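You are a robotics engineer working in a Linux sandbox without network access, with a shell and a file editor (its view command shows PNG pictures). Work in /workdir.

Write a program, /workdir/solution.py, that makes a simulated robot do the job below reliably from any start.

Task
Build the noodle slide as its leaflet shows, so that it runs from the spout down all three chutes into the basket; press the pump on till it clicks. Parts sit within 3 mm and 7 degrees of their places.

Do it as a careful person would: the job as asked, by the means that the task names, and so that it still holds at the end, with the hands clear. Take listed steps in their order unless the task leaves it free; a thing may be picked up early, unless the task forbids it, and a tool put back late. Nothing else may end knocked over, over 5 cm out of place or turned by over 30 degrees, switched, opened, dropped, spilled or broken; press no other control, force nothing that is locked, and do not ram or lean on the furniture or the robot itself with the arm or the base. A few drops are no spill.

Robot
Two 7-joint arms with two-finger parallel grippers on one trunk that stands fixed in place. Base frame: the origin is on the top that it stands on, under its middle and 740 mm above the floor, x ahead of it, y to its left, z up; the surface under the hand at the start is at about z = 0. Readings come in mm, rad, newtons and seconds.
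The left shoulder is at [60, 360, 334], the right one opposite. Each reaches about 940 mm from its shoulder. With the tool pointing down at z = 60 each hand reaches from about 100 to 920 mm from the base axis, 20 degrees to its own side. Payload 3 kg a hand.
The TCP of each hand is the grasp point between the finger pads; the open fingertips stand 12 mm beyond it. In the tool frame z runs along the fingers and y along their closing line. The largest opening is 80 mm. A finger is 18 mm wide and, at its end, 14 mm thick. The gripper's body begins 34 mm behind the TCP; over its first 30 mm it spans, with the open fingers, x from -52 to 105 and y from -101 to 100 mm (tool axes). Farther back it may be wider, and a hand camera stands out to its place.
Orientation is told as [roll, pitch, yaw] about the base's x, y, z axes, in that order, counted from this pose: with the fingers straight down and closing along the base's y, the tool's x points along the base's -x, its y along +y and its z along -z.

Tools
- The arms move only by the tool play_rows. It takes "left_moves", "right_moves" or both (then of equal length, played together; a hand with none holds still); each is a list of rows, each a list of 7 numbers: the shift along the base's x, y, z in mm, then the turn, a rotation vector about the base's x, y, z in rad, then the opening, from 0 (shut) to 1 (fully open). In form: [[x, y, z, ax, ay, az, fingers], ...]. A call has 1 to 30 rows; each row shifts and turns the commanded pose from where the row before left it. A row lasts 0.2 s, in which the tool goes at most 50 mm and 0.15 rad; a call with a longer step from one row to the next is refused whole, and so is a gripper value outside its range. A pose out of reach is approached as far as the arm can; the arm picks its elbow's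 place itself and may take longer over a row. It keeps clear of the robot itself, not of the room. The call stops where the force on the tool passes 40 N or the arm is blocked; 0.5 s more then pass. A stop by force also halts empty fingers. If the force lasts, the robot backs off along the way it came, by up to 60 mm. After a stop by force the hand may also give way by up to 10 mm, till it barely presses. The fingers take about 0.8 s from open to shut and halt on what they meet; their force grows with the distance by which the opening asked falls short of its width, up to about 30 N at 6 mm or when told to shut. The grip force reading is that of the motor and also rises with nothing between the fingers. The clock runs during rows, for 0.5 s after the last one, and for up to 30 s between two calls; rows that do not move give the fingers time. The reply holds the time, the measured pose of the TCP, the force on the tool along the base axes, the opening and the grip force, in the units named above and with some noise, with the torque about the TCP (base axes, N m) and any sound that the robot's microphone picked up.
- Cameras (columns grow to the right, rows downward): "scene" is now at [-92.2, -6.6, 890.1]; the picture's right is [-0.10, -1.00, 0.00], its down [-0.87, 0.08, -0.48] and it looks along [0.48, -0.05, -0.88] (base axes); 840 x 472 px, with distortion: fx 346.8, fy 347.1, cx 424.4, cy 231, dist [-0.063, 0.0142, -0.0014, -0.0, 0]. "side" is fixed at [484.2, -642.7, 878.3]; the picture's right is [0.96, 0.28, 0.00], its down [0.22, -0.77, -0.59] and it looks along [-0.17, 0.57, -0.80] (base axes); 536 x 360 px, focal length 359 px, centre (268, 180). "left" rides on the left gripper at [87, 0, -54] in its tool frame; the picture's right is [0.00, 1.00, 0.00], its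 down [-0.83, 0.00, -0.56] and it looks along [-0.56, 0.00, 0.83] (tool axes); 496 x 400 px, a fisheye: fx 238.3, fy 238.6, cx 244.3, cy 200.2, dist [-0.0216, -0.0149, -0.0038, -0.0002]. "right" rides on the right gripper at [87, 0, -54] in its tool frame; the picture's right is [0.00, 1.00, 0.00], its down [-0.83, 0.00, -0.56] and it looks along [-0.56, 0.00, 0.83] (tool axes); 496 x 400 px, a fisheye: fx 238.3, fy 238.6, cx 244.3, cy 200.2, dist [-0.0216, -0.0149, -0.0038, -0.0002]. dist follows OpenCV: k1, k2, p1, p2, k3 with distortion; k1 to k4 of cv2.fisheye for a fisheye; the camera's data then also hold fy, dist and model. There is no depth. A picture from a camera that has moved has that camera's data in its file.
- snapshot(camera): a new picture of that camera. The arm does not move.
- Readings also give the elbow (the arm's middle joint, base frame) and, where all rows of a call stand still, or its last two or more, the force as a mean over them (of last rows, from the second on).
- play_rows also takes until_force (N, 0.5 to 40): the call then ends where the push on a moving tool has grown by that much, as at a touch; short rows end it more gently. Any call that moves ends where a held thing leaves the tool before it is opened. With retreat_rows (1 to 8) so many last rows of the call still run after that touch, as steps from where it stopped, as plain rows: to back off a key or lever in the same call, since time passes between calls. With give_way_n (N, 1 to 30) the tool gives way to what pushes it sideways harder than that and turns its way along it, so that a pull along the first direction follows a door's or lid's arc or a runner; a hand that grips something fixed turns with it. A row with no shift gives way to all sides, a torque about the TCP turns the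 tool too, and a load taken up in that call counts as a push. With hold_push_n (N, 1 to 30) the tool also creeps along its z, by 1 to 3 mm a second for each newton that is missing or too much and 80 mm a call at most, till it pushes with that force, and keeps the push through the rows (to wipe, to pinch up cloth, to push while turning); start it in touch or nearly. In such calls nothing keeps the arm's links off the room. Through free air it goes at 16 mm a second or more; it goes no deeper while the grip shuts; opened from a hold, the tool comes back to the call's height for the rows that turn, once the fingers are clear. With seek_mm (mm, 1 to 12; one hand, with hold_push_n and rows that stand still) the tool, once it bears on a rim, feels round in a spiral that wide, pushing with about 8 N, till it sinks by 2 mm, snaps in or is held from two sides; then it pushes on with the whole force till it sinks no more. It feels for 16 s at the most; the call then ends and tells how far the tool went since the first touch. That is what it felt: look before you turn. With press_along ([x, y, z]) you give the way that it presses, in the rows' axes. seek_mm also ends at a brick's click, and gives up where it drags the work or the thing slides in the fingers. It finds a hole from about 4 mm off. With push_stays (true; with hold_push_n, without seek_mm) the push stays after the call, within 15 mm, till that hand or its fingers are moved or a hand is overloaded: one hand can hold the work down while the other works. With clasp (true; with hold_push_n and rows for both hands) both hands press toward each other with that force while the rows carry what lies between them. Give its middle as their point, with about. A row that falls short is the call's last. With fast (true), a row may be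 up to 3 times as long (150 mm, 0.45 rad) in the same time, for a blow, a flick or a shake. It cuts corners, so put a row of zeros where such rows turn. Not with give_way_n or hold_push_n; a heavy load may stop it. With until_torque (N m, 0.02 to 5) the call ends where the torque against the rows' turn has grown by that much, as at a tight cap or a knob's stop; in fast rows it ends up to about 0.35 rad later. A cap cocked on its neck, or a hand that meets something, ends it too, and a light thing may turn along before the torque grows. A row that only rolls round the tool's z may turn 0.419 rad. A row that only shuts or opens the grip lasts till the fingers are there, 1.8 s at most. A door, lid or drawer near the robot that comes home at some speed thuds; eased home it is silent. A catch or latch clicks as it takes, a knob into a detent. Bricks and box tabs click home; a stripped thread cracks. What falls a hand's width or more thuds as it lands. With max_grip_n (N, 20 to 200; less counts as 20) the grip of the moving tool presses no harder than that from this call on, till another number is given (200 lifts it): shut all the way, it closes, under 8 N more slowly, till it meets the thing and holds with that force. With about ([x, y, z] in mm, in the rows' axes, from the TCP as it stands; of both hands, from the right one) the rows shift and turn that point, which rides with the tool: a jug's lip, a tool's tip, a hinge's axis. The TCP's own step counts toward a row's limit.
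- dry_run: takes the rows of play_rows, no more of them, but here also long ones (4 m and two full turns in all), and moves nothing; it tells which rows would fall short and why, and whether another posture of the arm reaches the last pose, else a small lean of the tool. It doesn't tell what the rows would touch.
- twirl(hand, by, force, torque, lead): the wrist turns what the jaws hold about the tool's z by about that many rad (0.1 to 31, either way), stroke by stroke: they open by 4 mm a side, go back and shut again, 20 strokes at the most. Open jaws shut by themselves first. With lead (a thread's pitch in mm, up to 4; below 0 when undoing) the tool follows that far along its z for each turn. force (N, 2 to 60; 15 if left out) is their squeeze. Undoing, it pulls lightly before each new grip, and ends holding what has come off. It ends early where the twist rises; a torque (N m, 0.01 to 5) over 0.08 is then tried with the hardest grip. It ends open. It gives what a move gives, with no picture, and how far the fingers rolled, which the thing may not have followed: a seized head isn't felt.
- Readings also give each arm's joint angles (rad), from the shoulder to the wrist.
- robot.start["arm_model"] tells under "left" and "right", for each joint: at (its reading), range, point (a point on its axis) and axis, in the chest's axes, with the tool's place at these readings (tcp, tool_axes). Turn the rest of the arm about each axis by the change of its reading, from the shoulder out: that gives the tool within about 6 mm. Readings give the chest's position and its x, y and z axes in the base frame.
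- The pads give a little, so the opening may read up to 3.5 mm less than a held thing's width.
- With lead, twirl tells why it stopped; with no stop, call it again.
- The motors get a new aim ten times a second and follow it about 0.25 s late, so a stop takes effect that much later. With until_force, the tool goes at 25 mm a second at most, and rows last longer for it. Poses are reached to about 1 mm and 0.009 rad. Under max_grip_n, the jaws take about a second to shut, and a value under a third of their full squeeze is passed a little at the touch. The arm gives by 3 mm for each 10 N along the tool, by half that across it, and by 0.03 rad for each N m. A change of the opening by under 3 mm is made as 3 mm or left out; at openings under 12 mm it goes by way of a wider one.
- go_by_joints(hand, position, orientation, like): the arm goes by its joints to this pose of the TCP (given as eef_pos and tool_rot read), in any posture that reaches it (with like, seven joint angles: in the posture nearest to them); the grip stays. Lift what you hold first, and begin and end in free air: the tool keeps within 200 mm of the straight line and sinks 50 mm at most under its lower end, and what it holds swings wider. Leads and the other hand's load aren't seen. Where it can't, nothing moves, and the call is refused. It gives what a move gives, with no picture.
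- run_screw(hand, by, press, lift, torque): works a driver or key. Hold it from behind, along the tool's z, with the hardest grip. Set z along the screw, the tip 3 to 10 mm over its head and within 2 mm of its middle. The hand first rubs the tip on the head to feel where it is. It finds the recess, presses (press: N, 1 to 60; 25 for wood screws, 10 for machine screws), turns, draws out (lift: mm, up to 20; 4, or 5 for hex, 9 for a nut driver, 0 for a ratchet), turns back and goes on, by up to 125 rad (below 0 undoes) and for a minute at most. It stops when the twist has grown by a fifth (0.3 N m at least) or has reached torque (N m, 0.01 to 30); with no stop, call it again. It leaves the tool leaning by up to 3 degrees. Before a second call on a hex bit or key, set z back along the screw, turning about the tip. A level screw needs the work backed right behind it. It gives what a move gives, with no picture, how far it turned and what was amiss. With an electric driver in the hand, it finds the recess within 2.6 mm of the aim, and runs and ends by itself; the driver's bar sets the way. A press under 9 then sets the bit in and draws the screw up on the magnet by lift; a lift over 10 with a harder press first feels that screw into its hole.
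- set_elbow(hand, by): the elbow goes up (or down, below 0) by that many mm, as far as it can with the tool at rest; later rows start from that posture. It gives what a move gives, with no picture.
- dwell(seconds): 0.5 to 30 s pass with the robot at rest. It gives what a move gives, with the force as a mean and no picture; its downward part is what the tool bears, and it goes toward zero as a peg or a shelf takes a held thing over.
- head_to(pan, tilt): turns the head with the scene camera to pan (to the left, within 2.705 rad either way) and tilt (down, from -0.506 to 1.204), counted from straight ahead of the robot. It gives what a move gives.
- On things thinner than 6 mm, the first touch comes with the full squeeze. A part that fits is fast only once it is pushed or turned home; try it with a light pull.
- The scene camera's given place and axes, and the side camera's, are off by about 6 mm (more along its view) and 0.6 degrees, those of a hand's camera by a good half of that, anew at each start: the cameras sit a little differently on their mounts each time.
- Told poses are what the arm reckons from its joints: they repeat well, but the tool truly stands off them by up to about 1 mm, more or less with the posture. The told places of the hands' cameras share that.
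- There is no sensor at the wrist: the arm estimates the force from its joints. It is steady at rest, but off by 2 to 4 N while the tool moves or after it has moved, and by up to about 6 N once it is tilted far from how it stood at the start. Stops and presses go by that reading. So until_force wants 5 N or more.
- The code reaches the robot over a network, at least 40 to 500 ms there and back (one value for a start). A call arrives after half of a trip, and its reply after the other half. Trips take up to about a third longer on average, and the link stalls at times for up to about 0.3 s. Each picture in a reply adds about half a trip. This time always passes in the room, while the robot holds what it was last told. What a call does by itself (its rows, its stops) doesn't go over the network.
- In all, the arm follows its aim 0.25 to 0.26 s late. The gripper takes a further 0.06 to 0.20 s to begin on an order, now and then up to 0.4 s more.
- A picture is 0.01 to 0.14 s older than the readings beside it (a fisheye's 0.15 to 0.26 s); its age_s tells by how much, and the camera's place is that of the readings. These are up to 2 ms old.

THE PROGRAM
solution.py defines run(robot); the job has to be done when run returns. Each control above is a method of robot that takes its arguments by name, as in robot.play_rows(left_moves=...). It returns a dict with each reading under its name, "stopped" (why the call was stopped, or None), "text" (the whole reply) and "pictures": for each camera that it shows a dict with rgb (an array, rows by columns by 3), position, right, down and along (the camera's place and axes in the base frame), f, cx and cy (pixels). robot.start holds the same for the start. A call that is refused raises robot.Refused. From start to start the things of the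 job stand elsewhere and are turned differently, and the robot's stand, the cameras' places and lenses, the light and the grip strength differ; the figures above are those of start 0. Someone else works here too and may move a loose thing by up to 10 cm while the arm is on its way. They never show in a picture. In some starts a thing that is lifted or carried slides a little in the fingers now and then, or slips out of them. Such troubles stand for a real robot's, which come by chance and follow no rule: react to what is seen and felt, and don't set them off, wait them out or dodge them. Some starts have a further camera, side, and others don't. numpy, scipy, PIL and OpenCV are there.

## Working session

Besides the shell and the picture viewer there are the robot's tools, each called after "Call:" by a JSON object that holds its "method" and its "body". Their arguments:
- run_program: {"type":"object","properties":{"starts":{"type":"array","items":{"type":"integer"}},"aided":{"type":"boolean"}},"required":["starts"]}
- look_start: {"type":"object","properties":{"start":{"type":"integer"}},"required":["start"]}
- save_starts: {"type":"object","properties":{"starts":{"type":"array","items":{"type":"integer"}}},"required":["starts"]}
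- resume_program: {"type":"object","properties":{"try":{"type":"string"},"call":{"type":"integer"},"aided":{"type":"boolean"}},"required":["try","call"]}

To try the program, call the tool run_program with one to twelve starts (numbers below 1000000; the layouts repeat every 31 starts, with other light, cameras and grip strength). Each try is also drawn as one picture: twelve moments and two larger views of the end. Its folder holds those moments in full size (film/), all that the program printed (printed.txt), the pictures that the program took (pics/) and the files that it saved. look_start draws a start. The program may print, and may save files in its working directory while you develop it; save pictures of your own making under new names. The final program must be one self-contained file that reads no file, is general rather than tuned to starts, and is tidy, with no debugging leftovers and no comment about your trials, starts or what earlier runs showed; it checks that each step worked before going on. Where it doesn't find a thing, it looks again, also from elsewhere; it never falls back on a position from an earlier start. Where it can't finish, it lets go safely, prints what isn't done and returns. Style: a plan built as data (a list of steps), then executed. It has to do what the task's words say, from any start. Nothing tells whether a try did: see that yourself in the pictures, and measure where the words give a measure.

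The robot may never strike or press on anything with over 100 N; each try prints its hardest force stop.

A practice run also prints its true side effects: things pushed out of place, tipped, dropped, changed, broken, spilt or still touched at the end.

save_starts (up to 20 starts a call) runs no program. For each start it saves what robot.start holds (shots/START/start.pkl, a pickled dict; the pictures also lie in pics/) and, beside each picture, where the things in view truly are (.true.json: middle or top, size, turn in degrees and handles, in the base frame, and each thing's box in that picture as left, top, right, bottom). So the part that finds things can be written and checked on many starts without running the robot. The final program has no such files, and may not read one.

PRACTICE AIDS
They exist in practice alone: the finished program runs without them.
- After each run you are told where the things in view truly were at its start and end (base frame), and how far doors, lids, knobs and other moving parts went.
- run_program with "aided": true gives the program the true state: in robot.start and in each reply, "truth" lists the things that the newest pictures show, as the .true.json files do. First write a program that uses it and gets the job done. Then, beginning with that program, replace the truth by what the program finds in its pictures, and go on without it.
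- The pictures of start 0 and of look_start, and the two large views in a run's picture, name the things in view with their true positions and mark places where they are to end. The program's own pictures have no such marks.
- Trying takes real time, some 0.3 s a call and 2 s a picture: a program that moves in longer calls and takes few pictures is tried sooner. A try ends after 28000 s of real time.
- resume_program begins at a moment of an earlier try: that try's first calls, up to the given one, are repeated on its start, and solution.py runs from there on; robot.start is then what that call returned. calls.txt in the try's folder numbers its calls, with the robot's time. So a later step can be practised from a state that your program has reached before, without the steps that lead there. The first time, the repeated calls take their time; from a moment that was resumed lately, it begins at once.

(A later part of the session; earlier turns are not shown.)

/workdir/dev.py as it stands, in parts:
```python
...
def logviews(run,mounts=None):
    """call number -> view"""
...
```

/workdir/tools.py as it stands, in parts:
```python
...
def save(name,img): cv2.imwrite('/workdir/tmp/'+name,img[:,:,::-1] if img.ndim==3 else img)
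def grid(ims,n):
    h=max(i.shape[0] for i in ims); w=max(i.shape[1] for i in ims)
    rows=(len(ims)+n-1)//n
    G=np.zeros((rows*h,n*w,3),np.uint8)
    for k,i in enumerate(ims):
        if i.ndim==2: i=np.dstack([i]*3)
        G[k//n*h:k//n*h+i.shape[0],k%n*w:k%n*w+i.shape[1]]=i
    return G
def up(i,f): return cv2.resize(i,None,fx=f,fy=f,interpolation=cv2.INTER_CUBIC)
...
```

```bash
cd /workdir && export OMP_NUM_THREADS=1 && sed -n '/STEP/,$p' runs/013_start11/notes.txt | head -50; cat > pv.py <<'E'
from dev import *
V=logviews(sys.argv[1]);I=eval(sys.argv[2]) if len(sys.argv)>2 else [];f=float(sys.argv[3]) if len(sys.argv)>3 else 1
if not I: print(list(V));sys.exit()
ims=[]
for i in I:
    im=up(V[i].rgb.astype('u1')[::-1,::-1][:,30:-30].copy(),f);cv2.putText(im,str(i),(3,18),0,.6,(255,255,0),2);ims.append(im)
save('a.png',grid(ims,min(len(ims),int(1750/ims[0].shape[1]))))
E
python pv.py 013_start11
```

```text
65 STEP dish red post
65 pick left (236.5 -196.3 6.5 y-1.9 t1.7) (236.2 -197.3 42.4 y-106.9 t1.7) 0.00
69    loose seen <0.4 0.9 3.9|-0.8 0.7 -0.6> 0.38
69 TROUBLE the dish is not where it was
79 gone spout (233.9 275.8 6.2 y8.1 t0.1) 0.28
79 spout (235.3 270.3 9.3 y99.6 t18.7) 0.28
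81 pick left (236.5 -196.3 6.5 y-1.9 t1.7) (236.2 -197.3 42.4 y-106.9 t1.7) 0.00
85    loose seen <0.2 1.5 3.2|-0.8 0.7 -0.1> 0.37
85 dish (236.4 -196.9 7.3 y-0.9 t0.5) 0.27
89    gripped dish 51.40 <0.6 0.2 -1.7|-0.0 0.0 0.2> [1.0 0.5 -0.6]
91    held seen <1.9 0.1 -3.1|-0.0 2.5 0.2> 0.29 15
91 deliver left (372.5 122.2 70.7 y-103.6 t2.5)
93    held seen <-0.3 0.1 0.4|0.1 -0.0 0.1> 0.28 1
93    basin seen <0.1 -0.2 0.3|0.0 0.0 0.1> 0.34
99    lowered [0.8 -0.9 15.4 0.3 -0.1 -0.1] [-2.1 2.2 7.6]
101    placed <-0.2 -0.0 5.6|-0.4 -0.2 0.0> 0.07 [7.0 7.0 6.0 2.0]
104    held seen (-2.7 0.1 14.8 y-0.7 t30.6) 0.10 15
104 TROUBLE the dish is not in the fingers as it should be
116 gone pump (253.3 -116.7 27.0 y-172.4 t90.1) 0.45
116 gone spout (235.3 270.3 9.3 y99.6 t18.7) 0.25
116 dish (358.6 39.5 36.6 y1.5 t0.2) 0.40
116 pump (252.3 -114.4 24.4 y115.0 t88.3) 0.43
116 spout (233.7 276.7 6.7 y8.6 t0.7) 0.37
118 pick right (358.6 39.5 36.6 y1.5 t0.2) (358.6 39.5 34.1 y-24.2 t0.2) 180.00
122    loose seen <1.8 0.2 -4.0|-0.0 -2.1 -0.4> 0.32
122 TROUBLE the dish is not where it was
133 gone chute (208.5 435.7 8.0 y-13.4 t2.3) 0.25
133 chute (208.7 432.9 10.3 y-12.1 t5.5) 0.25
[6, 10, 12, 14, 18, 20, 22, 26, 31, 33, 37, 41, 43, 47, 49, 54, 56, 61, 63, 69, 75, 77, 79, 85, 91, 93, 101, 104, 110, 112, 114, 116, 122, 127, 129, 131, 133]
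```

```bash
cd /workdir && ls && wc -l src/* && cat build.py devtail.py dev.py pv.py
```

```text
build.py
dev.py
devtail.py
e_1.py
e_2.py
e_survey.py
exp1.py
exp2.py
explib.py
mounts.pkl
pics
pv.py
ref.pkl
runs
shapes_dev.py
shots
solution.py
src
start0
t1.py
t10.py
t11.py
t12.py
t13.py
t14.py
t15.py
t16.py
t2.py
t3.py
t4.py
t5.py
t6.py
t7.py
t8.py
t9.py
tmp
tools.py
   98 src/a_geometry.py
  108 src/b_shapes.py
  106 src/b_tkinds.py
  186 src/c_arm.py
   34 src/d_colours.py
   96 src/d_views.py
  148 src/e_fit.py
  143 src/f_find.py
   97 src/g_rig.py
  121 src/h_room.py
  224 src/i_plan.py
  262 src/j_shop.py
  186 src/k_work.py
   36 src/l_job.py
 1845 total
import glob,sys,re
src=''.join(open(f).read() for f in sorted(glob.glob('/workdir/src/[a-w]_*.py')))
if len(sys.argv)>1 and sys.argv[1]=='final':
    src=''.join(l for l in src.splitlines(True) if '#DEV' not in l)
else:
    src+=open('/workdir/devtail.py').read()
    if len(sys.argv)>1: src+=open(sys.argv[1]).read()
    else: src+="\n_run=run\ndef run(robot): dev_run(robot,_run)\n"
open('/workdir/solution.py','w').write(src)
compile(src,'solution.py','exec')

import pickle, time, traceback, os
def ps(v):
    if isinstance(v,np.ndarray) and v.shape==(4,4):
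        if abs(v[2,2])>.9 and np.linalg.norm(v[:3,3])<25 and gap_between(np.eye(4),v)[1]<25:
            return '<%.1f %.1f %.1f|%.1f %.1f %.1f>'%tuple(step_between(np.eye(4),v)*[1,1,1,57.3,57.3,57.3])
        w=v@FINGERS_DOWN if v[2,2]<-.5 else v
        return '(%.1f %.1f %.1f y%.1f t%.1f)'%(*v[:3,3],yaw_of(w),tilt_of(w))
    if isinstance(v,np.ndarray): return str(v.round(1).tolist()).replace(',','')
    if isinstance(v,float): return '%.2f'%v
    return str(v)
NOTES=[];REC=[None]
def note(*a):
    line=('%d '%REC[0].n if REC[0] else '')+' '.join(ps(v) for v in a);NOTES.append(line)
    if VERBOSE: print(line)
VERBOSE=False
class Recorder:
    def __init__(s,robot,n=0): s.robot=robot;s.start=robot.start;s.Refused=robot.Refused;s.log=[];s.n=n;REC[0]=s
    def __getattr__(s,name):
        def call(**k):
            s.n+=1
            try: r=getattr(s.robot,name)(**k)
            except s.Refused as e:
                s.log.append((name,k,'REFUSED '+str(e)));note('REFUSED',name,e);raise
            s.log.append((name,k,dict(r)))
            if r.get('stopped') and name!='dry_run': note('   stop:',r['stopped'][:90])
            for key in r:
                if 'sound' in key or 'heard' in key: note('   sound:',key,r[key])
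            return r
        return call
def dev_run(robot,body):
    rec=Recorder(robot);t0=time.process_time()
    try: body(rec)
    except Exception: traceback.print_exc();NOTES.append(traceback.format_exc())
    print('calls',rec.n,'pics',sum(c[0]=='snapshot' for c in rec.log),'cpu %.0f'%(time.process_time()-t0),'clock',[c[2]['time'] for c in rec.log if 'time' in c[2] and not isinstance(c[2],str)][-1:])
    pickle.dump((dict(robot.start),rec.log),open('log.pkl','wb'));open('notes.txt','w').write('\n'.join(NOTES)+'\n')
def resumed(robot):
    S=pickle.load(open('/workdir/shots/0/start.pkl','rb'))
    robot.start={**S,**robot.start};return Rig(robot)
def dump(shop):
    if isinstance(shop.rig.robot,Recorder): pickle.dump(([(t.kind.name,t.pose) for t in shop.things()],shop.rig.mounts),open('world.pkl','wb'))
import glob,time,sys
for f in sorted(glob.glob('/workdir/src/[a-w]_*.py')): exec(compile(open(f).read(),f,'exec'))
exec(open('/workdir/devtail.py').read())
import tools
from tools import save,grid,up,log,load,pickle
np.set_printoptions(precision=2,suppress=True,linewidth=200)
_S=load(0);ARMS={h:Arm(_S,h) for h in('left','right')}
def tool_of(s,h):
    T=shift(s[h+'_eef_pos']);T[:3,:3]=Rotation.from_euler('xyz',s[h+'_tool_rot']).as_matrix();return T@FINGERS_DOWN
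class Fake:
    Refused=KeyError
    def __init__(s): s.start=_S
    def snapshot(s,camera): return {'pictures':{camera:s.pic}}
def mkviews(L,mounts=None):
    rig=Rig(Fake());V=[]
    if mounts: rig.mounts=mounts
    for l in L:
        rig.state=l['state'];rig.robot.pic=l['pic'];v=rig.look(l['cam']);v.cam=l['cam'];v.tag=l['tag'];v.tool=rig.tool(v.cam) if v.cam in SIDE else None;V.append(v)
    return V,rig.mounts
def kind_of(name):
    if 'board' in name: return None
    for k in (LEAFLET,BASIN,*PARTS):
        if k.name in name: return k
def mstr(m): return step_between(np.eye(4),m)*[1,1,1,57.3,57.3,57.3]
KN={k.name:k for k in (LEAFLET,BASIN,*PARTS)}
def ref(s):
    th,M=pickle.load(open('/workdir/ref.pkl','rb'))[s];V,M=mkviews(tools.slog(s),M)
    return [Thing(KN[n],p) for n,p in th],V,M
class Sim:
    """kinematics only"""
    Refused=KeyError
    def __init__(s,start=None):
        s.start=dict(start or _S);s.q={h:np.array(s.start[h+'_joint angles']) for h in SIDE};s.w={h:80. for h in SIDE};s.stop={h:0 for h in SIDE}
        s.cmd={h:tool_of(s.start,h) for h in SIDE};s.n=0
    def reply(s):
        r={'stopped':None,'text':''};s.n+=1
        for h in SIDE:
            T=ARMS[h].tools(s.q[h])[0];r[h+'_eef_pos']=place_of(T);r[h+'_tool_rot']=Rotation.from_matrix((T@FINGERS_DOWN)[:3,:3]).as_euler('xyz')
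            r[h+'_joint angles']=s.q[h];r[h+'_grip_width']=s.w[h];r[h+'_wrist_force']=[0,0,0]
        return r
    def play_rows(s,**k):
        for h in SIDE:
            T=ARMS[h].tools(s.q[h])[0]
            for row in k.get(h+'_moves',[]):
                assert np.linalg.norm(row[:3])<=50 and np.linalg.norm(row[3:6])<=.15,row
                T=nudged(T,np.array(row[:6]));s.q[h]=ARMS[h].solve(s.q[h],T,8)[0][0];s.w[h]=max(row[6]*80,s.stop[h])
        return s.reply()
    def go_by_joints(s,hand,position,orientation,like):
        s.q[hand]=np.array(like);return s.reply()
    def head_to(s,**k): return s.reply()
    def dry_run(s,**k): return {}
def world(run,robot=None):
    if isinstance(run,int): th,M=pickle.load(open('/workdir/ref.pkl','rb'))[run]
    else: th,M=pickle.load(open(glob.glob(f'/workdir/runs/{run}*/world.pkl')[0],'rb'))
    shop=Shop(Rig(robot or Sim()));T=[Thing(KN[n],p) for n,p in th]
    shop.basin=[t for t in T if t.kind is BASIN][0];shop.scenery=[t for t in T if t.kind is LEAFLET];shop.loose=[t for t in T if t.kind in PARTS]
    for c in shop.rig.mounts: shop.rig.mounts[c][:]=M[c]
    shop.floor=FLOOR
    if not robot:
        for h in SIDE: shop.rest(h)
    return shop
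class Replay:
    def __init__(s,run):
        s.start,s.log=pickle.load(open(glob.glob(f'/workdir/runs/{run}*/log.pkl')[0],'rb'));s.n=0;REC[0]=s
    class Refused(Exception): pass
    def __getattr__(s,name):
        def call(**k):
            if s.n>=len(s.log): raise SystemExit('log ends')
            n,kk,r=s.log[s.n];s.n+=1
            if n!=name: raise SystemExit(f'diverged at {s.n}: {name} for {n}')
            if isinstance(r,str): raise s.Refused(r)
            return r
        return call
def logviews(run,mounts=None):
    """call number -> view"""
    R=Replay(run);rig=Rig(Fake());rig.state=dict(R.start);V={};REC[0]=None
    if mounts: rig.mounts=mounts
    for i,(n,k,rep) in enumerate(R.log,1):
        if n=='snapshot':
            rig.robot.pic=rep['pictures'][k['camera']];V[i]=v=rig.look(k['camera']);v.cam=k['camera'];v.state=dict(rig.state);v.age=rig.robot.pic['age_s']
            v.tool=rig.tool(v.cam) if v.cam in SIDE else None
        elif not isinstance(rep,str) and n!='dry_run': rig.state.update(rep)
    return V
from dev import *
V=logviews(sys.argv[1]);I=eval(sys.argv[2]) if len(sys.argv)>2 else [];f=float(sys.argv[3]) if len(sys.argv)>3 else 1
if not I: print(list(V));sys.exit()
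ims=[]
for i in I:
    im=up(V[i].rgb.astype('u1')[::-1,::-1][:,30:-30].copy(),f);cv2.putText(im,str(i),(3,18),0,.6,(255,255,0),2);ims.append(im)
save('a.png',grid(ims,min(len(ims),int(1750/ims[0].shape[1]))))
```

```bash
cd /workdir && cat src/a_geometry.py src/b_shapes.py src/b_tkinds.py
```

```text
import functools
import itertools
from dataclasses import dataclass, field

import cv2
import numpy as np
from scipy import ndimage
from scipy.spatial import cKDTree
from scipy.spatial.transform import Rotation

# ---------------------------------------------------------------------------
# Geometry. Lengths are in mm; a pose is a 4 x 4 matrix.
# ---------------------------------------------------------------------------

X, Y, Z = np.eye(3)
FINGERS_DOWN = np.diag([-1.0, 1.0, -1.0, 1.0])


def unit(v):
    return v / (np.linalg.norm(v, axis=-1, keepdims=True) + 1e-12)


def shift(*offset):
    T = np.eye(4)
    T[:3, 3] = np.ravel(offset)
    return T


def spin(vector):
    """The pose that turns by a rotation vector."""
    T = np.eye(4)
    T[:3, :3] = cv2.Rodrigues(np.array(vector, float))[0]
    return T


def turn(axis, degrees):
    return spin(unit(np.asarray(axis, float)) * np.radians(degrees))


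def frame(x, z, origin):
    """The pose with this z axis, and an x axis as near to x as can be."""
    z = unit(np.asarray(z, float))
    y = unit(np.cross(z, x))
    T = shift(origin)
    T[:3, :3] = np.column_stack([np.cross(y, z), y, z])
    return T


def inv(T):
    return np.linalg.inv(T)


def apply(T, points):
    return np.asarray(points) @ T[:3, :3].T + T[:3, 3]


def place_of(T):
    return T[:3, 3]


def nudged(T, step):
    """The pose shifted by step[:3] and turned by step[3:] about its origin."""
    return shift(place_of(T) + step[:3]) @ spin(step[3:]) @ shift(-place_of(T)) @ T


def step_between(A, B):
    """The step that nudges A onto B."""
    vector = Rotation.from_matrix(B[:3, :3] @ A[:3, :3].T).as_rotvec()
    return np.concatenate([place_of(B) - place_of(A), vector])


def gap_between(A, B):
    """Distance in mm and angle in degrees between two poses."""
    step = step_between(A, B)
    return np.linalg.norm(step[:3]), np.degrees(np.linalg.norm(step[3:]))


def poses_between(A, B, mm, rad):
    """Evenly spaced poses after A, up to B."""
    step = step_between(A, B)
    count = int(max(np.linalg.norm(step[:3]) / mm, np.linalg.norm(step[3:]) / rad)) + 1
    return [nudged(A, step * (i + 1) / count) for i in range(count)]


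def yaw_of(T):
    return np.degrees(np.arctan2(T[1, 0] - T[0, 1], T[0, 0] + T[1, 1]))


def tilt_of(T):
    return np.degrees(np.arccos(np.clip(T[2, 2], -1, 1)))


def upright(x, y, z, yaw):
    return shift(x, y, z) @ turn(Z, yaw)


def wrap(angle, period=360.0):
    return (angle + period / 2) % period - period / 2


# ---------------------------------------------------------------------------
# Shapes of the parts. Each has its origin in the middle of its foot, z up.
# ---------------------------------------------------------------------------

PEG_HALF, PEG_LENGTH = 6.0, 14.0
COLOURS = ("green", "blue", "red", "yellow", "dark", "straw", "white", "pale", "any")


class Mesh:
    """Coloured sheets of quads, with samples along their edges (to fit) and on their faces (to collide)."""

    def __init__(self, *sheets, spacing=2.5):
        triangles, edges, colours, skin = [], [], [], {}
        for colour, grid in sheets:
            a, b, c, d = grid[:-1, :-1], grid[:-1, 1:], grid[1:, 1:], grid[1:, :-1]
            normals = unit(np.cross(c - a, d - b))
            triangles += [np.stack(t, axis=2).reshape(-1, 3, 3) for t in ((a, b, c), (a, c, d))]
            rings = np.concatenate([normals[:1], normals, normals[-1:]])
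            closed = np.allclose(grid[:, 0], grid[:, -1])
            ends = (normals[:, -1:], normals[:, :1]) if closed else (normals[:, :1], normals[:, -1:])
            columns = np.concatenate([ends[0], normals, ends[1]], axis=1)
            last = -1 if closed else None
            edges += [np.stack([grid[:, :-1], grid[:, 1:], rings[:-1], rings[1:]], axis=2).reshape(-1, 4, 3),
                      np.stack([grid[:-1], grid[1:], columns[:, :-1], columns[:, 1:]], axis=2)[:, :last].reshape(-1, 4, 3)]
            colours += [COLOURS.index(colour)] * (len(edges[-1]) + len(edges[-2]))
            for quad in np.stack([a, b, c, d], axis=2).reshape(-1, 4, 3):
                sides = np.linalg.norm(quad - np.roll(quad, -1, axis=0), axis=1)
                s, t = (np.linspace(0, 1, int(max(sides[i], sides[i + 2]) / spacing) + 2) for i in (0, 1))
                s, t = s[:, None, None], t[None, :, None]
                patch = (1 - t) * ((1 - s) * quad[0] + s * quad[1]) + t * ((1 - s) * quad[3] + s * quad[2])
                skin.setdefault(colour, []).append(patch.reshape(-1, 3))
        triangles = np.concatenate(triangles)
        normals = np.cross(triangles[:, 1] - triangles[:, 0], triangles[:, 2] - triangles[:, 0])
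        solid = np.linalg.norm(normals, axis=1) > 1e-6
        self.triangles, self.normals = triangles[solid], unit(normals[solid])
        self._sample_edges(np.concatenate(edges), np.array(colours), spacing)
        self.patches = {colour: thinned(np.concatenate(points), spacing) for colour, points in skin.items()}
        self.skin = np.concatenate(list(self.patches.values()))
        self.corners = np.unique(self.triangles.reshape(-1, 3).round(3), axis=0)
        self.middle = (self.corners.min(axis=0) + self.corners.max(axis=0)) / 2
        self.radius = np.linalg.norm(self.corners - self.middle, axis=1).max()

    def _sample_edges(self, edges, colours, spacing):
        length = np.linalg.norm(edges[:, 1] - edges[:, 0], axis=1)
        bend = np.sum(edges[:, 2] * edges[:, 3], axis=1)
        keep = (length > 0.1) & (bend < 0.9999)
        edges, length, bend, colours = edges[keep], length[keep], bend[keep], colours[keep]
        count = np.maximum(np.round(length / spacing), 1).astype(int)
        index = np.repeat(np.arange(len(edges)), count)
        along = np.concatenate([(np.arange(n) + 0.5) / n for n in count])[:, None]
        self.edge_points = edges[index, 0] * (1 - along) + edges[index, 1] * along
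        self.edge_spans = ((edges[:, 1] - edges[:, 0]) / count[:, None])[index]
        self.edge_faces = edges[index, 2:]
        self.edge_sharp = bend[index] < 0.8
        self.edge_colours = colours[index]

    def depth(self, eye, rays):
        """How far unit rays from the eye go till they meet the mesh (inf where they miss)."""
        corners = self.triangles - eye
        offsets = np.sum(corners[:, 0] * self.normals, axis=1)
        facing = offsets < 0
        corners, offsets, normals = corners[facing], offsets[facing], self.normals[facing]
        sides = np.cross(corners, np.roll(corners, -1, axis=1)).astype(np.float32)
        single = rays.astype(np.float32)
        ray, face = np.nonzero((single @ sides[:, 0].T <= 0) & (single @ sides[:, 1].T <= 0)
                               & (single @ sides[:, 2].T <= 0))
        depth = np.full(len(rays), np.inf)
        np.minimum.at(depth, ray, np.abs(offsets[face] / (np.sum(rays[ray] * normals[face], axis=1) - 1e-9)))
        return depth


def thinned(points, spacing):
    """One of the points from each cube of this size."""
    return points[np.unique(np.floor(points / spacing).astype(int), axis=0, return_index=True)[1]]


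def lathe(profile, sides=24, sweep=(0, 360)):
    """A profile of (radius, height), listed with the solid on its left, turned about z."""
    radius, height = np.transpose(profile)[:, :, None]
    angle = np.radians(np.linspace(*sweep, sides + 1))
    return np.stack(np.broadcast_arrays(radius * np.cos(angle), radius * np.sin(angle), height), axis=2)


def square(profile):
    """Like lathe, with a square section; the profile gives half widths."""
    return lathe([(r * np.sqrt(2), z) for r, z in profile], 4, (45, 405))


def tray(half_x, half_y, profile):
    """Like lathe, drawn out to a rectangle with round corners."""
    quarters = [lathe(profile, 3, (90 * k, 90 * k + 90)) + [sx * half_x, sy * half_y, 0]
                for k, (sx, sy) in enumerate([(1, 1), (-1, 1), (-1, -1), (1, -1)])]
    return np.concatenate(quarters + [quarters[0][:, :1]], axis=1)


def peg(z, half=PEG_HALF, length=PEG_LENGTH):
    return square([(half, z), (half, z + length - 1.5), (half - 1.5, z + length), (0, z + length)])


def trough(start, end, outer, inner):
    """The lower half of a pipe that runs along x."""
    angle = np.radians(np.linspace(180, 360, 13))
    arc = np.column_stack([np.zeros(13), np.cos(angle), np.sin(angle)])
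    section = np.concatenate([arc * outer, arc[::-1] * inner, arc[:1] * outer])
    core = np.concatenate([arc, arc[::-1], arc[:1]]) * (outer + inner) / 2
    return np.stack([core + X * start, section + X * start, section + X * end, core + X * end])


@dataclass(eq=False)
class Grip:
    """A way to take a part: the pads' middle on the origin of the pose, closing along its y."""
    pose: np.ndarray
    width: float
    pitches: tuple          # degrees by which the hand may lean about the closing line
    cost: float = 0.0
    all_round: bool = True  # it may be turned about the part's axis


@dataclass(eq=False)
class Kind:
    name: str
    colour: str             # what it is looked for by
    mesh: Mesh
    attitudes: tuple = ((0, 0),)    # (roll, pitch) in degrees, in which it can come to rest
    grips: tuple = ()
    rivals: tuple = ()      # moves of it that leave it looking much the same
    count: int = 1
    round_body: bool = False
    top: float = 0.0        # height of the face under its peg
    band: float = 200.0     # it is looked for up to this height
    yaws: tuple = ()        # the ways it can face, if not all


POSTS = {"black post": ("dark", -108.1, 70.0), "red post": ("red", -30.0, 8.0),
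         "first green post": ("green", 37.4, -70.0), "second green post": ("green", 90.0, 17.4),
         "third green post": ("green", 2.4, 70.0)}
POST_TOP, BASIN_FLOOR, RING = 36.0, 4.0, (-76.0, -62.0)
CHUTE_AXIS = shift(0, 0, 41.5) @ turn(Y, 5)
TUMBLED = tuple((0, pitch) for pitch in (0, 23, 45, 65, 90, 112))
STEEP, SIDEWAYS = (0, 15, 30, 45), (60, 75, 90, 105, 120, 135, 150, 180)


def cylinder(radius, low, high, sides=24):
    return lathe([(0, low), (radius, low), (radius, high), (0, high)], sides)


def basin_mesh():
    sheets = [("blue", tray(120, 95, [(0, 0), (13.8, 0), (15, 33), (12.5, 33), (11.3, BASIN_FLOOR)]))]
    for colour, x, y in POSTS.values():
        sheets += [(colour, cylinder(15.1, 0, POST_TOP) + [x, y, 0]), (colour, peg(POST_TOP) + [x, y, 0])]
    around = np.radians(np.arange(-90, 271, 30))
    tube = np.column_stack([32.2 + 2.3 * np.cos(around), 11 + 2.3 * np.sin(around)])
    return Mesh(*sheets, ("white", lathe(tube) + [*RING, 0]), spacing=3.5)


def leaflet_mesh():
    section = np.array([[0, -97, 5], [0, -95, 4], [0, 56, 265], [0, 54, 266], [0, -97, 5]], float)
    core = np.tile(section[:4].mean(axis=0), (5, 1))
    return Mesh(("white", np.stack([core - X * 210, section - X * 210, section + X * 210, core + X * 210])), spacing=7)


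def chute_mesh():
    end_plate = lathe([(0, -87.4), (19.5, -87.4), (19.5, -85), (0, -85)], 12, (-90, 90))
    return Mesh(("green", apply(CHUTE_AXIS, trough(-87.4, 87.6, 20.1, 16.9))),
                ("green", apply(CHUTE_AXIS @ turn(Y, 90), end_plate)),
                ("green", cylinder(12.8, 0, 22.5)), spacing=3)


def spout_mesh():
    nozzle = lathe([(0, 12), (5.8, 12), (5.8, 29), (3, 32.5), (0, 32.5)], 12) + [43, 0, 0]
    return Mesh(("yellow", cylinder(14, 0, 35.6)), ("yellow", nozzle),
                ("yellow", apply(shift(0, 0, 27.5) @ turn(Y, 90), cylinder(6, 10, 43, 12))))


def dish_mesh():
    bowl = lathe([(0, 0), (13.3, 0), (13.3, 17), (26.8, 32.5), (26.8, 33.8), (24.8, 33.8), (21, 29)])
    return Mesh(("red", bowl), ("any", lathe([(21, 29), (0, 29)])))


def basket_mesh():
    profile = [(0, 0), (28.3, 0), (38.6, 46.5), (40.6, 47), (40.6, 49.5), (37.4, 49.5), (26.5, 2), (0, 2)]
    return Mesh(("straw", lathe(profile, 32)), spacing=3)


def pegged_kind(name, colour, peg_colour, radius, height, low_grip, **more):
    grips = (Grip(shift(0, 0, height - 10), 2 * radius, STEEP), Grip(shift(0, 0, low_grip), 2 * radius, SIDEWAYS),
             Grip(shift(0, 0, height - 10), 2 * radius, SIDEWAYS[:4], 3.0))
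    end_for_end = shift(0, 0, height) @ turn(X, 180)
    return Kind(name, colour, Mesh((colour, cylinder(radius, 0, height)), (peg_colour, peg(height))), grips=grips,
                rivals=(end_for_end,), round_body=True, top=height, **more)


BASIN = Kind("basin", "blue", basin_mesh(), rivals=(turn(Z, 180),))
LEAFLET = Kind("leaflet", "white", leaflet_mesh(), band=50.0, yaws=tuple(range(-120, -59, 4)),
               rivals=tuple(shift(x, 0, 0) for x in range(-190, 191, 20)))
JOINT = pegged_kind("joint", "green", "pale", 14.8, 42.0, 11, attitudes=TUMBLED, count=6)
PUMP = pegged_kind("pump", "dark", "dark", 20.0, 45.0, 12, attitudes=TUMBLED)
RISER = pegged_kind("riser", "white", "white", 12.0, 140.0, 80)
DISH = Kind("dish", "red", dish_mesh(), ((0, 0), (0, 30), (0, 69), (0, 180)), round_body=True,
            grips=(Grip(shift(0, 0, 33), 53.6, (0, 15, 30)), Grip(shift(0, 0, 5.5), 26.6, (75, 90, 105, 120, 150, 180))))
BASKET = Kind("basket", "straw", basket_mesh(), ((0, 0), (0, 13), (0, 76)), round_body=True,
              grips=(Grip(shift(0, 36, 39) @ turn(X, -12.5), 6.0, (0, 15, 30, 45)),))
SPOUT = Kind("spout", "yellow", spout_mesh(),
             ((0, 0), (0, 22), (0, -22), (25, 0), (-25, 0), (90, 10), (-90, 10), (180, 0)),
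             grips=(Grip(shift(0, 0, 26), 28.0, STEEP), Grip(shift(0, 0, 9), 28.0, SIDEWAYS)))
CHUTE = Kind("chute", "green", chute_mesh(),
             ((0, 0), (0, 12), (0, -14), (0, -24), (22, 0), (-22, 0), (80, 0), (-80, 0), (180, -5)),
             grips=(*(Grip(CHUTE_AXIS @ shift(x, 0, -1), 40.0, (0, 15, 30), abs(x) / 20, all_round=False)
                      for x in (0, -20, 20, -40, 40)),
                    Grip(shift(0, 0, 8) @ turn(Z, 90), 25.6, SIDEWAYS, all_round=False)),
             rivals=(turn(Z, 180), CHUTE_AXIS @ turn(Z, 180) @ inv(CHUTE_AXIS)), count=3)
PARTS = (BASKET, DISH, PUMP, SPOUT, CHUTE, JOINT, RISER)
```

```bash
cd /workdir && cat src/c_arm.py src/d_colours.py src/d_views.py
```

```text
# ---------------------------------------------------------------------------
# The robot's own shape and kinematics
# ---------------------------------------------------------------------------

MAX_OPENING = 80.0
CAMERA_ON_TOOL = frame(Y, [-0.56, 0.0, 0.83], [87.0, 0.0, -54.0])

# Boxes in the tool frame, as (lowest corner, highest corner).
PALM_BOXES = np.array([
    [[-20, -101, -60], [20, 101, -34]],
    [[-30, -102, -110], [30, 102, -52]],
    [[-52, -19, -83], [-28, 19, -44]],
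    [[-46, -46, -250], [46, 46, -105]],
    [[-32, -92, -162], [32, 100, -105]],
    [[28, -7, -98], [84, 7, -66]],
    [[75, -15, -82], [112, 15, -46]],
], float)
CAMERA_BOXES = [5, 6]
FINGER_BOXES = np.array([
    [[-9, 0, -7], [9, 14.5, 12]],
    [[-10, 3, -17], [10, 21, -7]],
    [[-10.5, 4, -35], [10.5, 26.5, -17]],
], float)
HAND_EXTENT = np.array([[[-52, -102, -250], [112, 102, 12]]], float)
PAD_MIDDLE = 3.0
FAR = 25.0              # gaps count up to here


@functools.lru_cache
def hand_boxes(opening):
    one = FINGER_BOXES + Y * opening / 2
    other = one.copy()
    other[:, :, 1] = -one[:, ::-1, 1]
    return np.concatenate([PALM_BOXES, one, other])


def box_corners(boxes):
    return np.concatenate([list(itertools.product(*box.T)) for box in boxes])


@functools.cache
def hand_skin(opening):
    """Points on the hand's faces."""
    points = []
    for low, high in hand_boxes(opening):
        grid = np.array(list(itertools.product(*(np.linspace(a, b, int((b - a) / 8) + 2) for a, b in zip(low, high)))))
        points.append(grid[((grid == low) | (grid == high)).any(axis=1)])
    return np.concatenate(points)


def box_distances(points, boxes):
    """How far each point is from the nearest box."""
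    points = np.ascontiguousarray(points.T)
    outside = np.maximum(np.maximum(boxes[:, 0, :, None] - points, points - boxes[:, 1, :, None]), 0)
    return np.sqrt((outside * outside).sum(axis=1).min(axis=0))


class Cloud:
    """Points, kept in small clusters so that those near a hand are quickly found."""

    def __init__(self, points):
        self.tree = cKDTree(points)
        self.clusters = points[np.pad(self.tree.indices, (0, -len(points) % 24), "edge")].reshape(-1, 24, 3)
        self.centres = self.clusters.mean(axis=1)
        self.radii = np.linalg.norm(self.clusters - self.centres[:, None], axis=2).max(axis=1)

    def gap(self, tool, opening):
        """The gap to a hand, up to FAR."""
        axes, place, boxes = tool[:3, :3], place_of(tool), hand_boxes(opening)
        near = box_distances((self.centres - place) @ axes, HAND_EXTENT) - self.radii < FAR
        distances, radii = box_distances((self.centres[near] - place) @ axes, boxes), self.radii[near]
        points = self.clusters[near][distances - radii < (distances + radii).min(initial=FAR)].reshape(-1, 3)
        return box_distances((points - place) @ axes, boxes).min(initial=FAR)


class Arm:
    """Kinematics of one arm, for many postures at once, and balls that enclose its links."""

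    def __init__(self, start, side):
        model = start["arm_model"][side]
        chest = shift(start["chest position"])
        chest[:3, :3] = np.transpose(start["chest axes"])
        self.at = np.array(model["at"])
        self.low, self.high = np.transpose(model["range"])
        self.points = apply(chest, model["point"])
        self.axes = unit(np.array(model["axis"]) @ chest[:3, :3].T)
        self.tool = chest @ frame(model["tool_axes"][0], model["tool_axes"][2], model["tcp"])
        self.shoulder = self.points[1]
        self.sense = np.sign(self.axes[0, 2])
        self.twists = np.zeros((7, 4, 4))
        self.twists[:, :3, :3] = np.cross(np.eye(3), self.axes[:, None])
        self.twists[:, :3, 3] = np.cross(self.points, self.axes)
        self._enclose_links()

    def _enclose_links(self):
        _, shoulder, bend, elbow, wrist, _, flange = self.points
        _, pitch2, _, pitch4, roll5, pitch6, _ = self.axes
        upper = unit(bend - shoulder)
        fore = roll5 * np.sign(roll5 @ (wrist - elbow))
        along = self.tool[:3, 2]
        balls = [(0, shoulder - Z * d, 62) for d in (280, 220, 160, 100)]
        balls += [(0, shoulder - pitch2 * d, 60) for d in (20, 75)]
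        balls += [(1, shoulder + pitch2 * d, 60) for d in (20, 75)]
        balls += [(1, shoulder + upper * d, 60) for d in (110, 170)]
        balls += [(2, bend - upper * d, 57) for d in (90, 40)]
        balls += [(2, elbow + pitch4 * d, 55) for d in (15, 60)]
        balls += [(3, elbow - pitch4 * d, 55) for d in (15, 60)]
        balls += [(3, wrist - fore * d, 58) for d in (330, 280)]
        balls += [(4, wrist - fore * a + pitch6 * b, r) for a, b, r in
                  ((220, 0, 60), (175, 45, 50), (120, 80, 36), (70, 88, 36), (0, 45, 58), (0, 78, 54))]
        balls += [(5, wrist, 52), (5, flange - along * 100, 52), (5, flange - along * 140, 52)]
        balls += [(6, flange - along * 40, 48)]
        self.ball_link = np.array([b[0] for b in balls])
        self.ball_centre = np.array([[*b[1], 1.0] for b in balls])
        self.ball_radius = np.array([b[2] for b in balls], float)

    def links(self, q):
        """How each link has moved since the model's readings: (postures, 7, 4, 4)."""
        angle = (np.atleast_2d(q) - self.at)[:, :, None, None]
        moved = np.eye(4) + np.sin(angle) * self.twists + (1 - np.cos(angle)) * (self.twists @ self.twists)
        for i in range(1, 7):
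            moved[:, i] = moved[:, i - 1] @ moved[:, i]
        return moved

    def tools(self, q):
        return self.links(q)[:, 6] @ self.tool

    def balls(self, q):
        return (self.links(q)[:, self.ball_link, :3] @ self.ball_centre[:, :, None])[..., 0]

    def solve(self, q, goals, rounds):
        """Least joint motion from q towards tool poses; also tells which were reached."""
        q = np.array(np.atleast_2d(q), float)
        lever = 250.0
        for k in range(rounds + 1):
            moved = self.links(q)
            tool = moved[:, 6] @ self.tool
            twist = Rotation.from_matrix(goals[..., :3, :3] @ tool[:, :3, :3].transpose(0, 2, 1)).as_rotvec()
            error = np.hstack([(goals[..., :3, 3] - tool[:, :3, 3]) / lever, twist])
            size = np.linalg.norm(error, axis=1, keepdims=True)
            if k == rounds or size.max() < 1e-3:
                break
            axes = (moved[:, :, :3, :3] @ self.axes[:, :, None])[..., 0]
            points = (moved[:, :, :3, :3] @ self.points[:, :, None])[..., 0] + moved[:, :, :3, 3]
            J = np.concatenate([np.cross(axes, tool[:, None, :3, 3] - points) / lever, axes], axis=2)
            error *= np.minimum(1, 0.5 / (size + 1e-9))
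            for _ in range(2):
                normal = J.transpose(0, 2, 1) @ J + 2e-3 * np.eye(6)
                step = (J @ np.linalg.solve(normal, error[:, :, None]))[..., 0]
                pinned = ((q >= self.high) & (step > 0)) | ((q <= self.low) & (step < 0))
                if not pinned.any():
                    break
                J = J * ~pinned[:, :, None]
            q = np.clip(q + step, self.low, self.high)
        return q, size[:, 0] < 5e-3

    def follow(self, q, poses):
        """The postures in which the arm goes through the poses, or None where it can't."""
        postures = []
        for pose in poses:
            (q,), (reached,) = self.solve(q, pose, 5)
            if not reached or self.slack(q) < 0.03:
                return None
            postures.append(q)
        return np.array(postures)

    def postures(self, goals, swings=(0.0, -0.6, 0.6, -1.2, 1.2)):
        """Postures with the elbow swung to either side: (goals, swings, 7), and which reach."""
        goals = np.repeat(np.reshape(goals, (-1, 4, 4)), len(swings), axis=0)
        swing = np.resize(swings, len(goals))
        flange = goals[:, :3, 3] - 200 * goals[:, :3, 2] - self.shoulder
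        bearing = np.arctan2(flange[:, 1], flange[:, 0])
        far = np.clip((np.hypot(flange[:, 0], flange[:, 1]) - 300) / 450, 0, 1)
        yaw = np.arctan2(-goals[:, 1, 0] - goals[:, 0, 1], goals[:, 1, 1] - goals[:, 0, 0])
        middle = (self.low[6] + self.high[6]) / 2
        roll = middle + wrap(self.sense * (bearing - yaw) - middle, 2 * np.pi)
        seeds = np.column_stack([self.sense * bearing + 0.9 * swing, 0.2 + 0.6 * far + 0.3 * np.abs(swing),
                                 -swing, 2.6 - 1.3 * far, 0.7 * swing, np.full(len(goals), 1.0), roll])
        q, reached = self.solve(np.clip(seeds, self.low, self.high), goals, 30)
        return q.reshape(-1, len(swings), 7), reached.reshape(-1, len(swings))

    def slack(self, q):
        """How far the tightest joint is from its end, in rad."""
        return np.minimum(q - self.low, self.high - q).min(axis=-1)


# ---------------------------------------------------------------------------
# Pictures
# ---------------------------------------------------------------------------

def ramp(value, low, high):
    return np.clip((value - low) / (high - low), 0, 1)


def colour_maps(rgb):
    """How well each pixel fits each colour. The wooden top in the picture sets the white balance."""
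    r, g, b = np.moveaxis(np.log(cv2.GaussianBlur(rgb, (0, 0), 0.6) + 8), -1, 0)
    red, blue = r - g, b - g
    wood = (red > 0.08) & (red < 0.5) & (blue < -0.22) & (blue > -0.55)
    light = g - np.median(g[g > 3])
    if wood.mean() > 0.05:
        red = red - np.clip(np.median(red[wood]) - 0.235, -0.08, 0.08)
        blue = blue - np.clip(np.median(blue[wood]) + 0.35, -0.08, 0.08)
        light = g - np.median(g[wood])
    cool, orange = blue - red, red + 0.3 * blue
    green = ramp(red + 0.5 * blue, -0.08, -0.18) * ramp(red, 0.13, 0.05) * ramp(blue, -0.1, -0.25)
    neutral = ramp(cool, 0.2, 0.05) * (1 - green)
    scarlet = ramp(red, 0.42, 0.6)
    ringed = ndimage.binary_fill_holes(cv2.dilate(np.uint8(red > 0.42), np.ones((3, 3))))
    return {"green": green,
            "pale": green * ramp(red, -0.25, -0.1),
            "blue": ramp(cool, 0.05, 0.35) * ramp(blue, -0.05, 0.08),
            "red": np.maximum(scarlet, cv2.erode(np.float32(ringed), np.ones((5, 5)))),
            "yellow": ramp(blue, -0.55, -0.75) * ramp(orange, 0.04, -0.02) * ramp(red, 0.05, 0.12),
            "straw": ramp(blue, -0.42, -0.52) * ramp(orange, -0.02, 0.03) * ramp(red, 0.5, 0.42),
            "dark": neutral * ramp(cool, -0.45, -0.3) * ramp(light, 0.2, -0.15),
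            "white": neutral * ramp(cool, -0.52, -0.32) * ramp(light, -0.3, 0.0),
            "any": np.zeros_like(red)}


def sample(image, pixels):
    """The image's values at fractional pixels, of any array shape."""
    flat = np.asarray(pixels, np.float32).reshape(-1, 2)
    width = 4096
    padded = np.resize(flat, (len(flat) // width + 1, width, 2)) if len(flat) > width else flat[None]
    values = cv2.remap(image, padded, None, cv2.INTER_LINEAR, borderMode=cv2.BORDER_REPLICATE)
    return values.reshape(-1, *image.shape[2:])[:len(flat)].reshape(pixels.shape[:-1] + image.shape[2:])


def box_depth(eye, rays, boxes):
    """How far unit rays go till they meet one of the boxes."""
    depth = np.full(len(rays), np.inf)
    for box in boxes:
        reach = (box - eye)[:, None] / (rays + 1e-9)
        enter, leave = reach.min(axis=0).max(axis=1), reach.max(axis=0).min(axis=1)
        depth = np.where((enter < leave) & (enter > 0), np.minimum(depth, enter), depth)
    return depth


def ball_depth(eye, rays, centres, radii):
    """How far unit rays go till they meet one of the balls."""
    offsets = centres - eye
    along = rays @ offsets.T
    inside = radii ** 2 - np.sum(offsets ** 2, axis=1) + along ** 2
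    met = (inside > 0) & (along > 0)
    return np.where(met, along - np.sqrt(np.abs(inside)), np.inf).min(axis=1, initial=np.inf)


class View:
    """A picture, where it was taken from, and what the robot itself hides in it."""

    def __init__(self, picture, mount, hands, balls):
        self.rgb = np.asarray(picture["rgb"], np.float32)
        self.told = frame(picture["right"], picture["along"], picture["position"])
        self.mount, self.hands, self.balls = mount, hands, balls
        self.focal = np.array([picture["f"], picture.get("fy", picture["f"])])
        self.centre = np.array([picture["cx"], picture["cy"]])
        self.fisheye = picture.get("model") == "fisheye"
        self.distortion = np.array(picture.get("dist", np.zeros(5)), float)
        self.colours = colour_maps(self.rgb)
        self._robot_depth = None

    @property
    def pose(self):
        return self.told @ self.mount

    @property
    def eye(self):
        return place_of(self.pose)

    def pixels(self, points):
        pose = self.pose
        x, y, z = np.moveaxis((points - place_of(pose)) @ pose[:3, :3], -1, 0)
        k = self.distortion
        if self.fisheye:
            r = np.hypot(x, y) + 1e-9
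            t = np.arctan2(r, z)
            t2 = np.minimum(t * t, 1.7)
            scale = t * (1 + t2 * (k[0] + t2 * (k[1] + t2 * (k[2] + t2 * k[3])))) / r
            u, v = x * scale, y * scale
        else:
            a, b = x / np.maximum(z, 1.0), y / np.maximum(z, 1.0)
            r2 = np.minimum(a * a + b * b, 4.0)
            scale = 1 + r2 * (k[0] + r2 * (k[1] + r2 * k[4]))
            u = a * scale + 2 * k[2] * a * b + k[3] * (r2 + 2 * a * a)
            v = b * scale + 2 * k[3] * a * b + k[2] * (r2 + 2 * b * b)
        return np.stack([u, v], axis=-1) * self.focal + self.centre

    def rays(self, pixels):
        """Unit rays through pixels, in the base frame."""
        matrix = np.array([[self.focal[0], 0, self.centre[0]], [0, self.focal[1], self.centre[1]], [0, 0, 1]])
        undistort = cv2.fisheye.undistortPoints if self.fisheye else cv2.undistortPoints
        flat = undistort(np.asarray(pixels, float).reshape(-1, 1, 2), matrix, self.distortion)[:, 0]
        return unit(np.column_stack([flat, np.ones(len(flat))])) @ self.pose[:3, :3].T

    def _depth_of_robot(self):
        height, width = self.rgb.shape[:2]
        grid = np.stack(np.meshgrid(np.arange(0, width, 3), np.arange(0, height, 3)), axis=-1)
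        rays = self.rays(grid)
        depth = ball_depth(self.eye, rays, self.balls[:, :3], self.balls[:, 3])
        for tool, boxes in self.hands:
            depth = np.minimum(depth, box_depth(apply(inv(tool), self.eye), rays @ tool[:3, :3], boxes))
        depth = np.minimum(depth, 1e5).reshape(grid.shape[:2]).astype(np.float32)
        if self.fisheye:
            depth[np.linalg.norm(grid - self.centre, axis=-1) > 1.0 * self.focal[0]] = 0
        depth[[0, -1]] = depth[:, [0, -1]] = 0
        return cv2.erode(depth, np.ones((3, 3)))

    def shows(self, points, pixels):
        """Which points are in the picture and not behind the robot."""
        if self._robot_depth is None:
            self._robot_depth = self._depth_of_robot()
        cell = np.clip(np.round(pixels / 3).astype(int), 0, np.array(self._robot_depth.shape[::-1]) - 1)
        return np.linalg.norm(points - self.eye, axis=-1) < self._robot_depth[cell[..., 1], cell[..., 0]]
```

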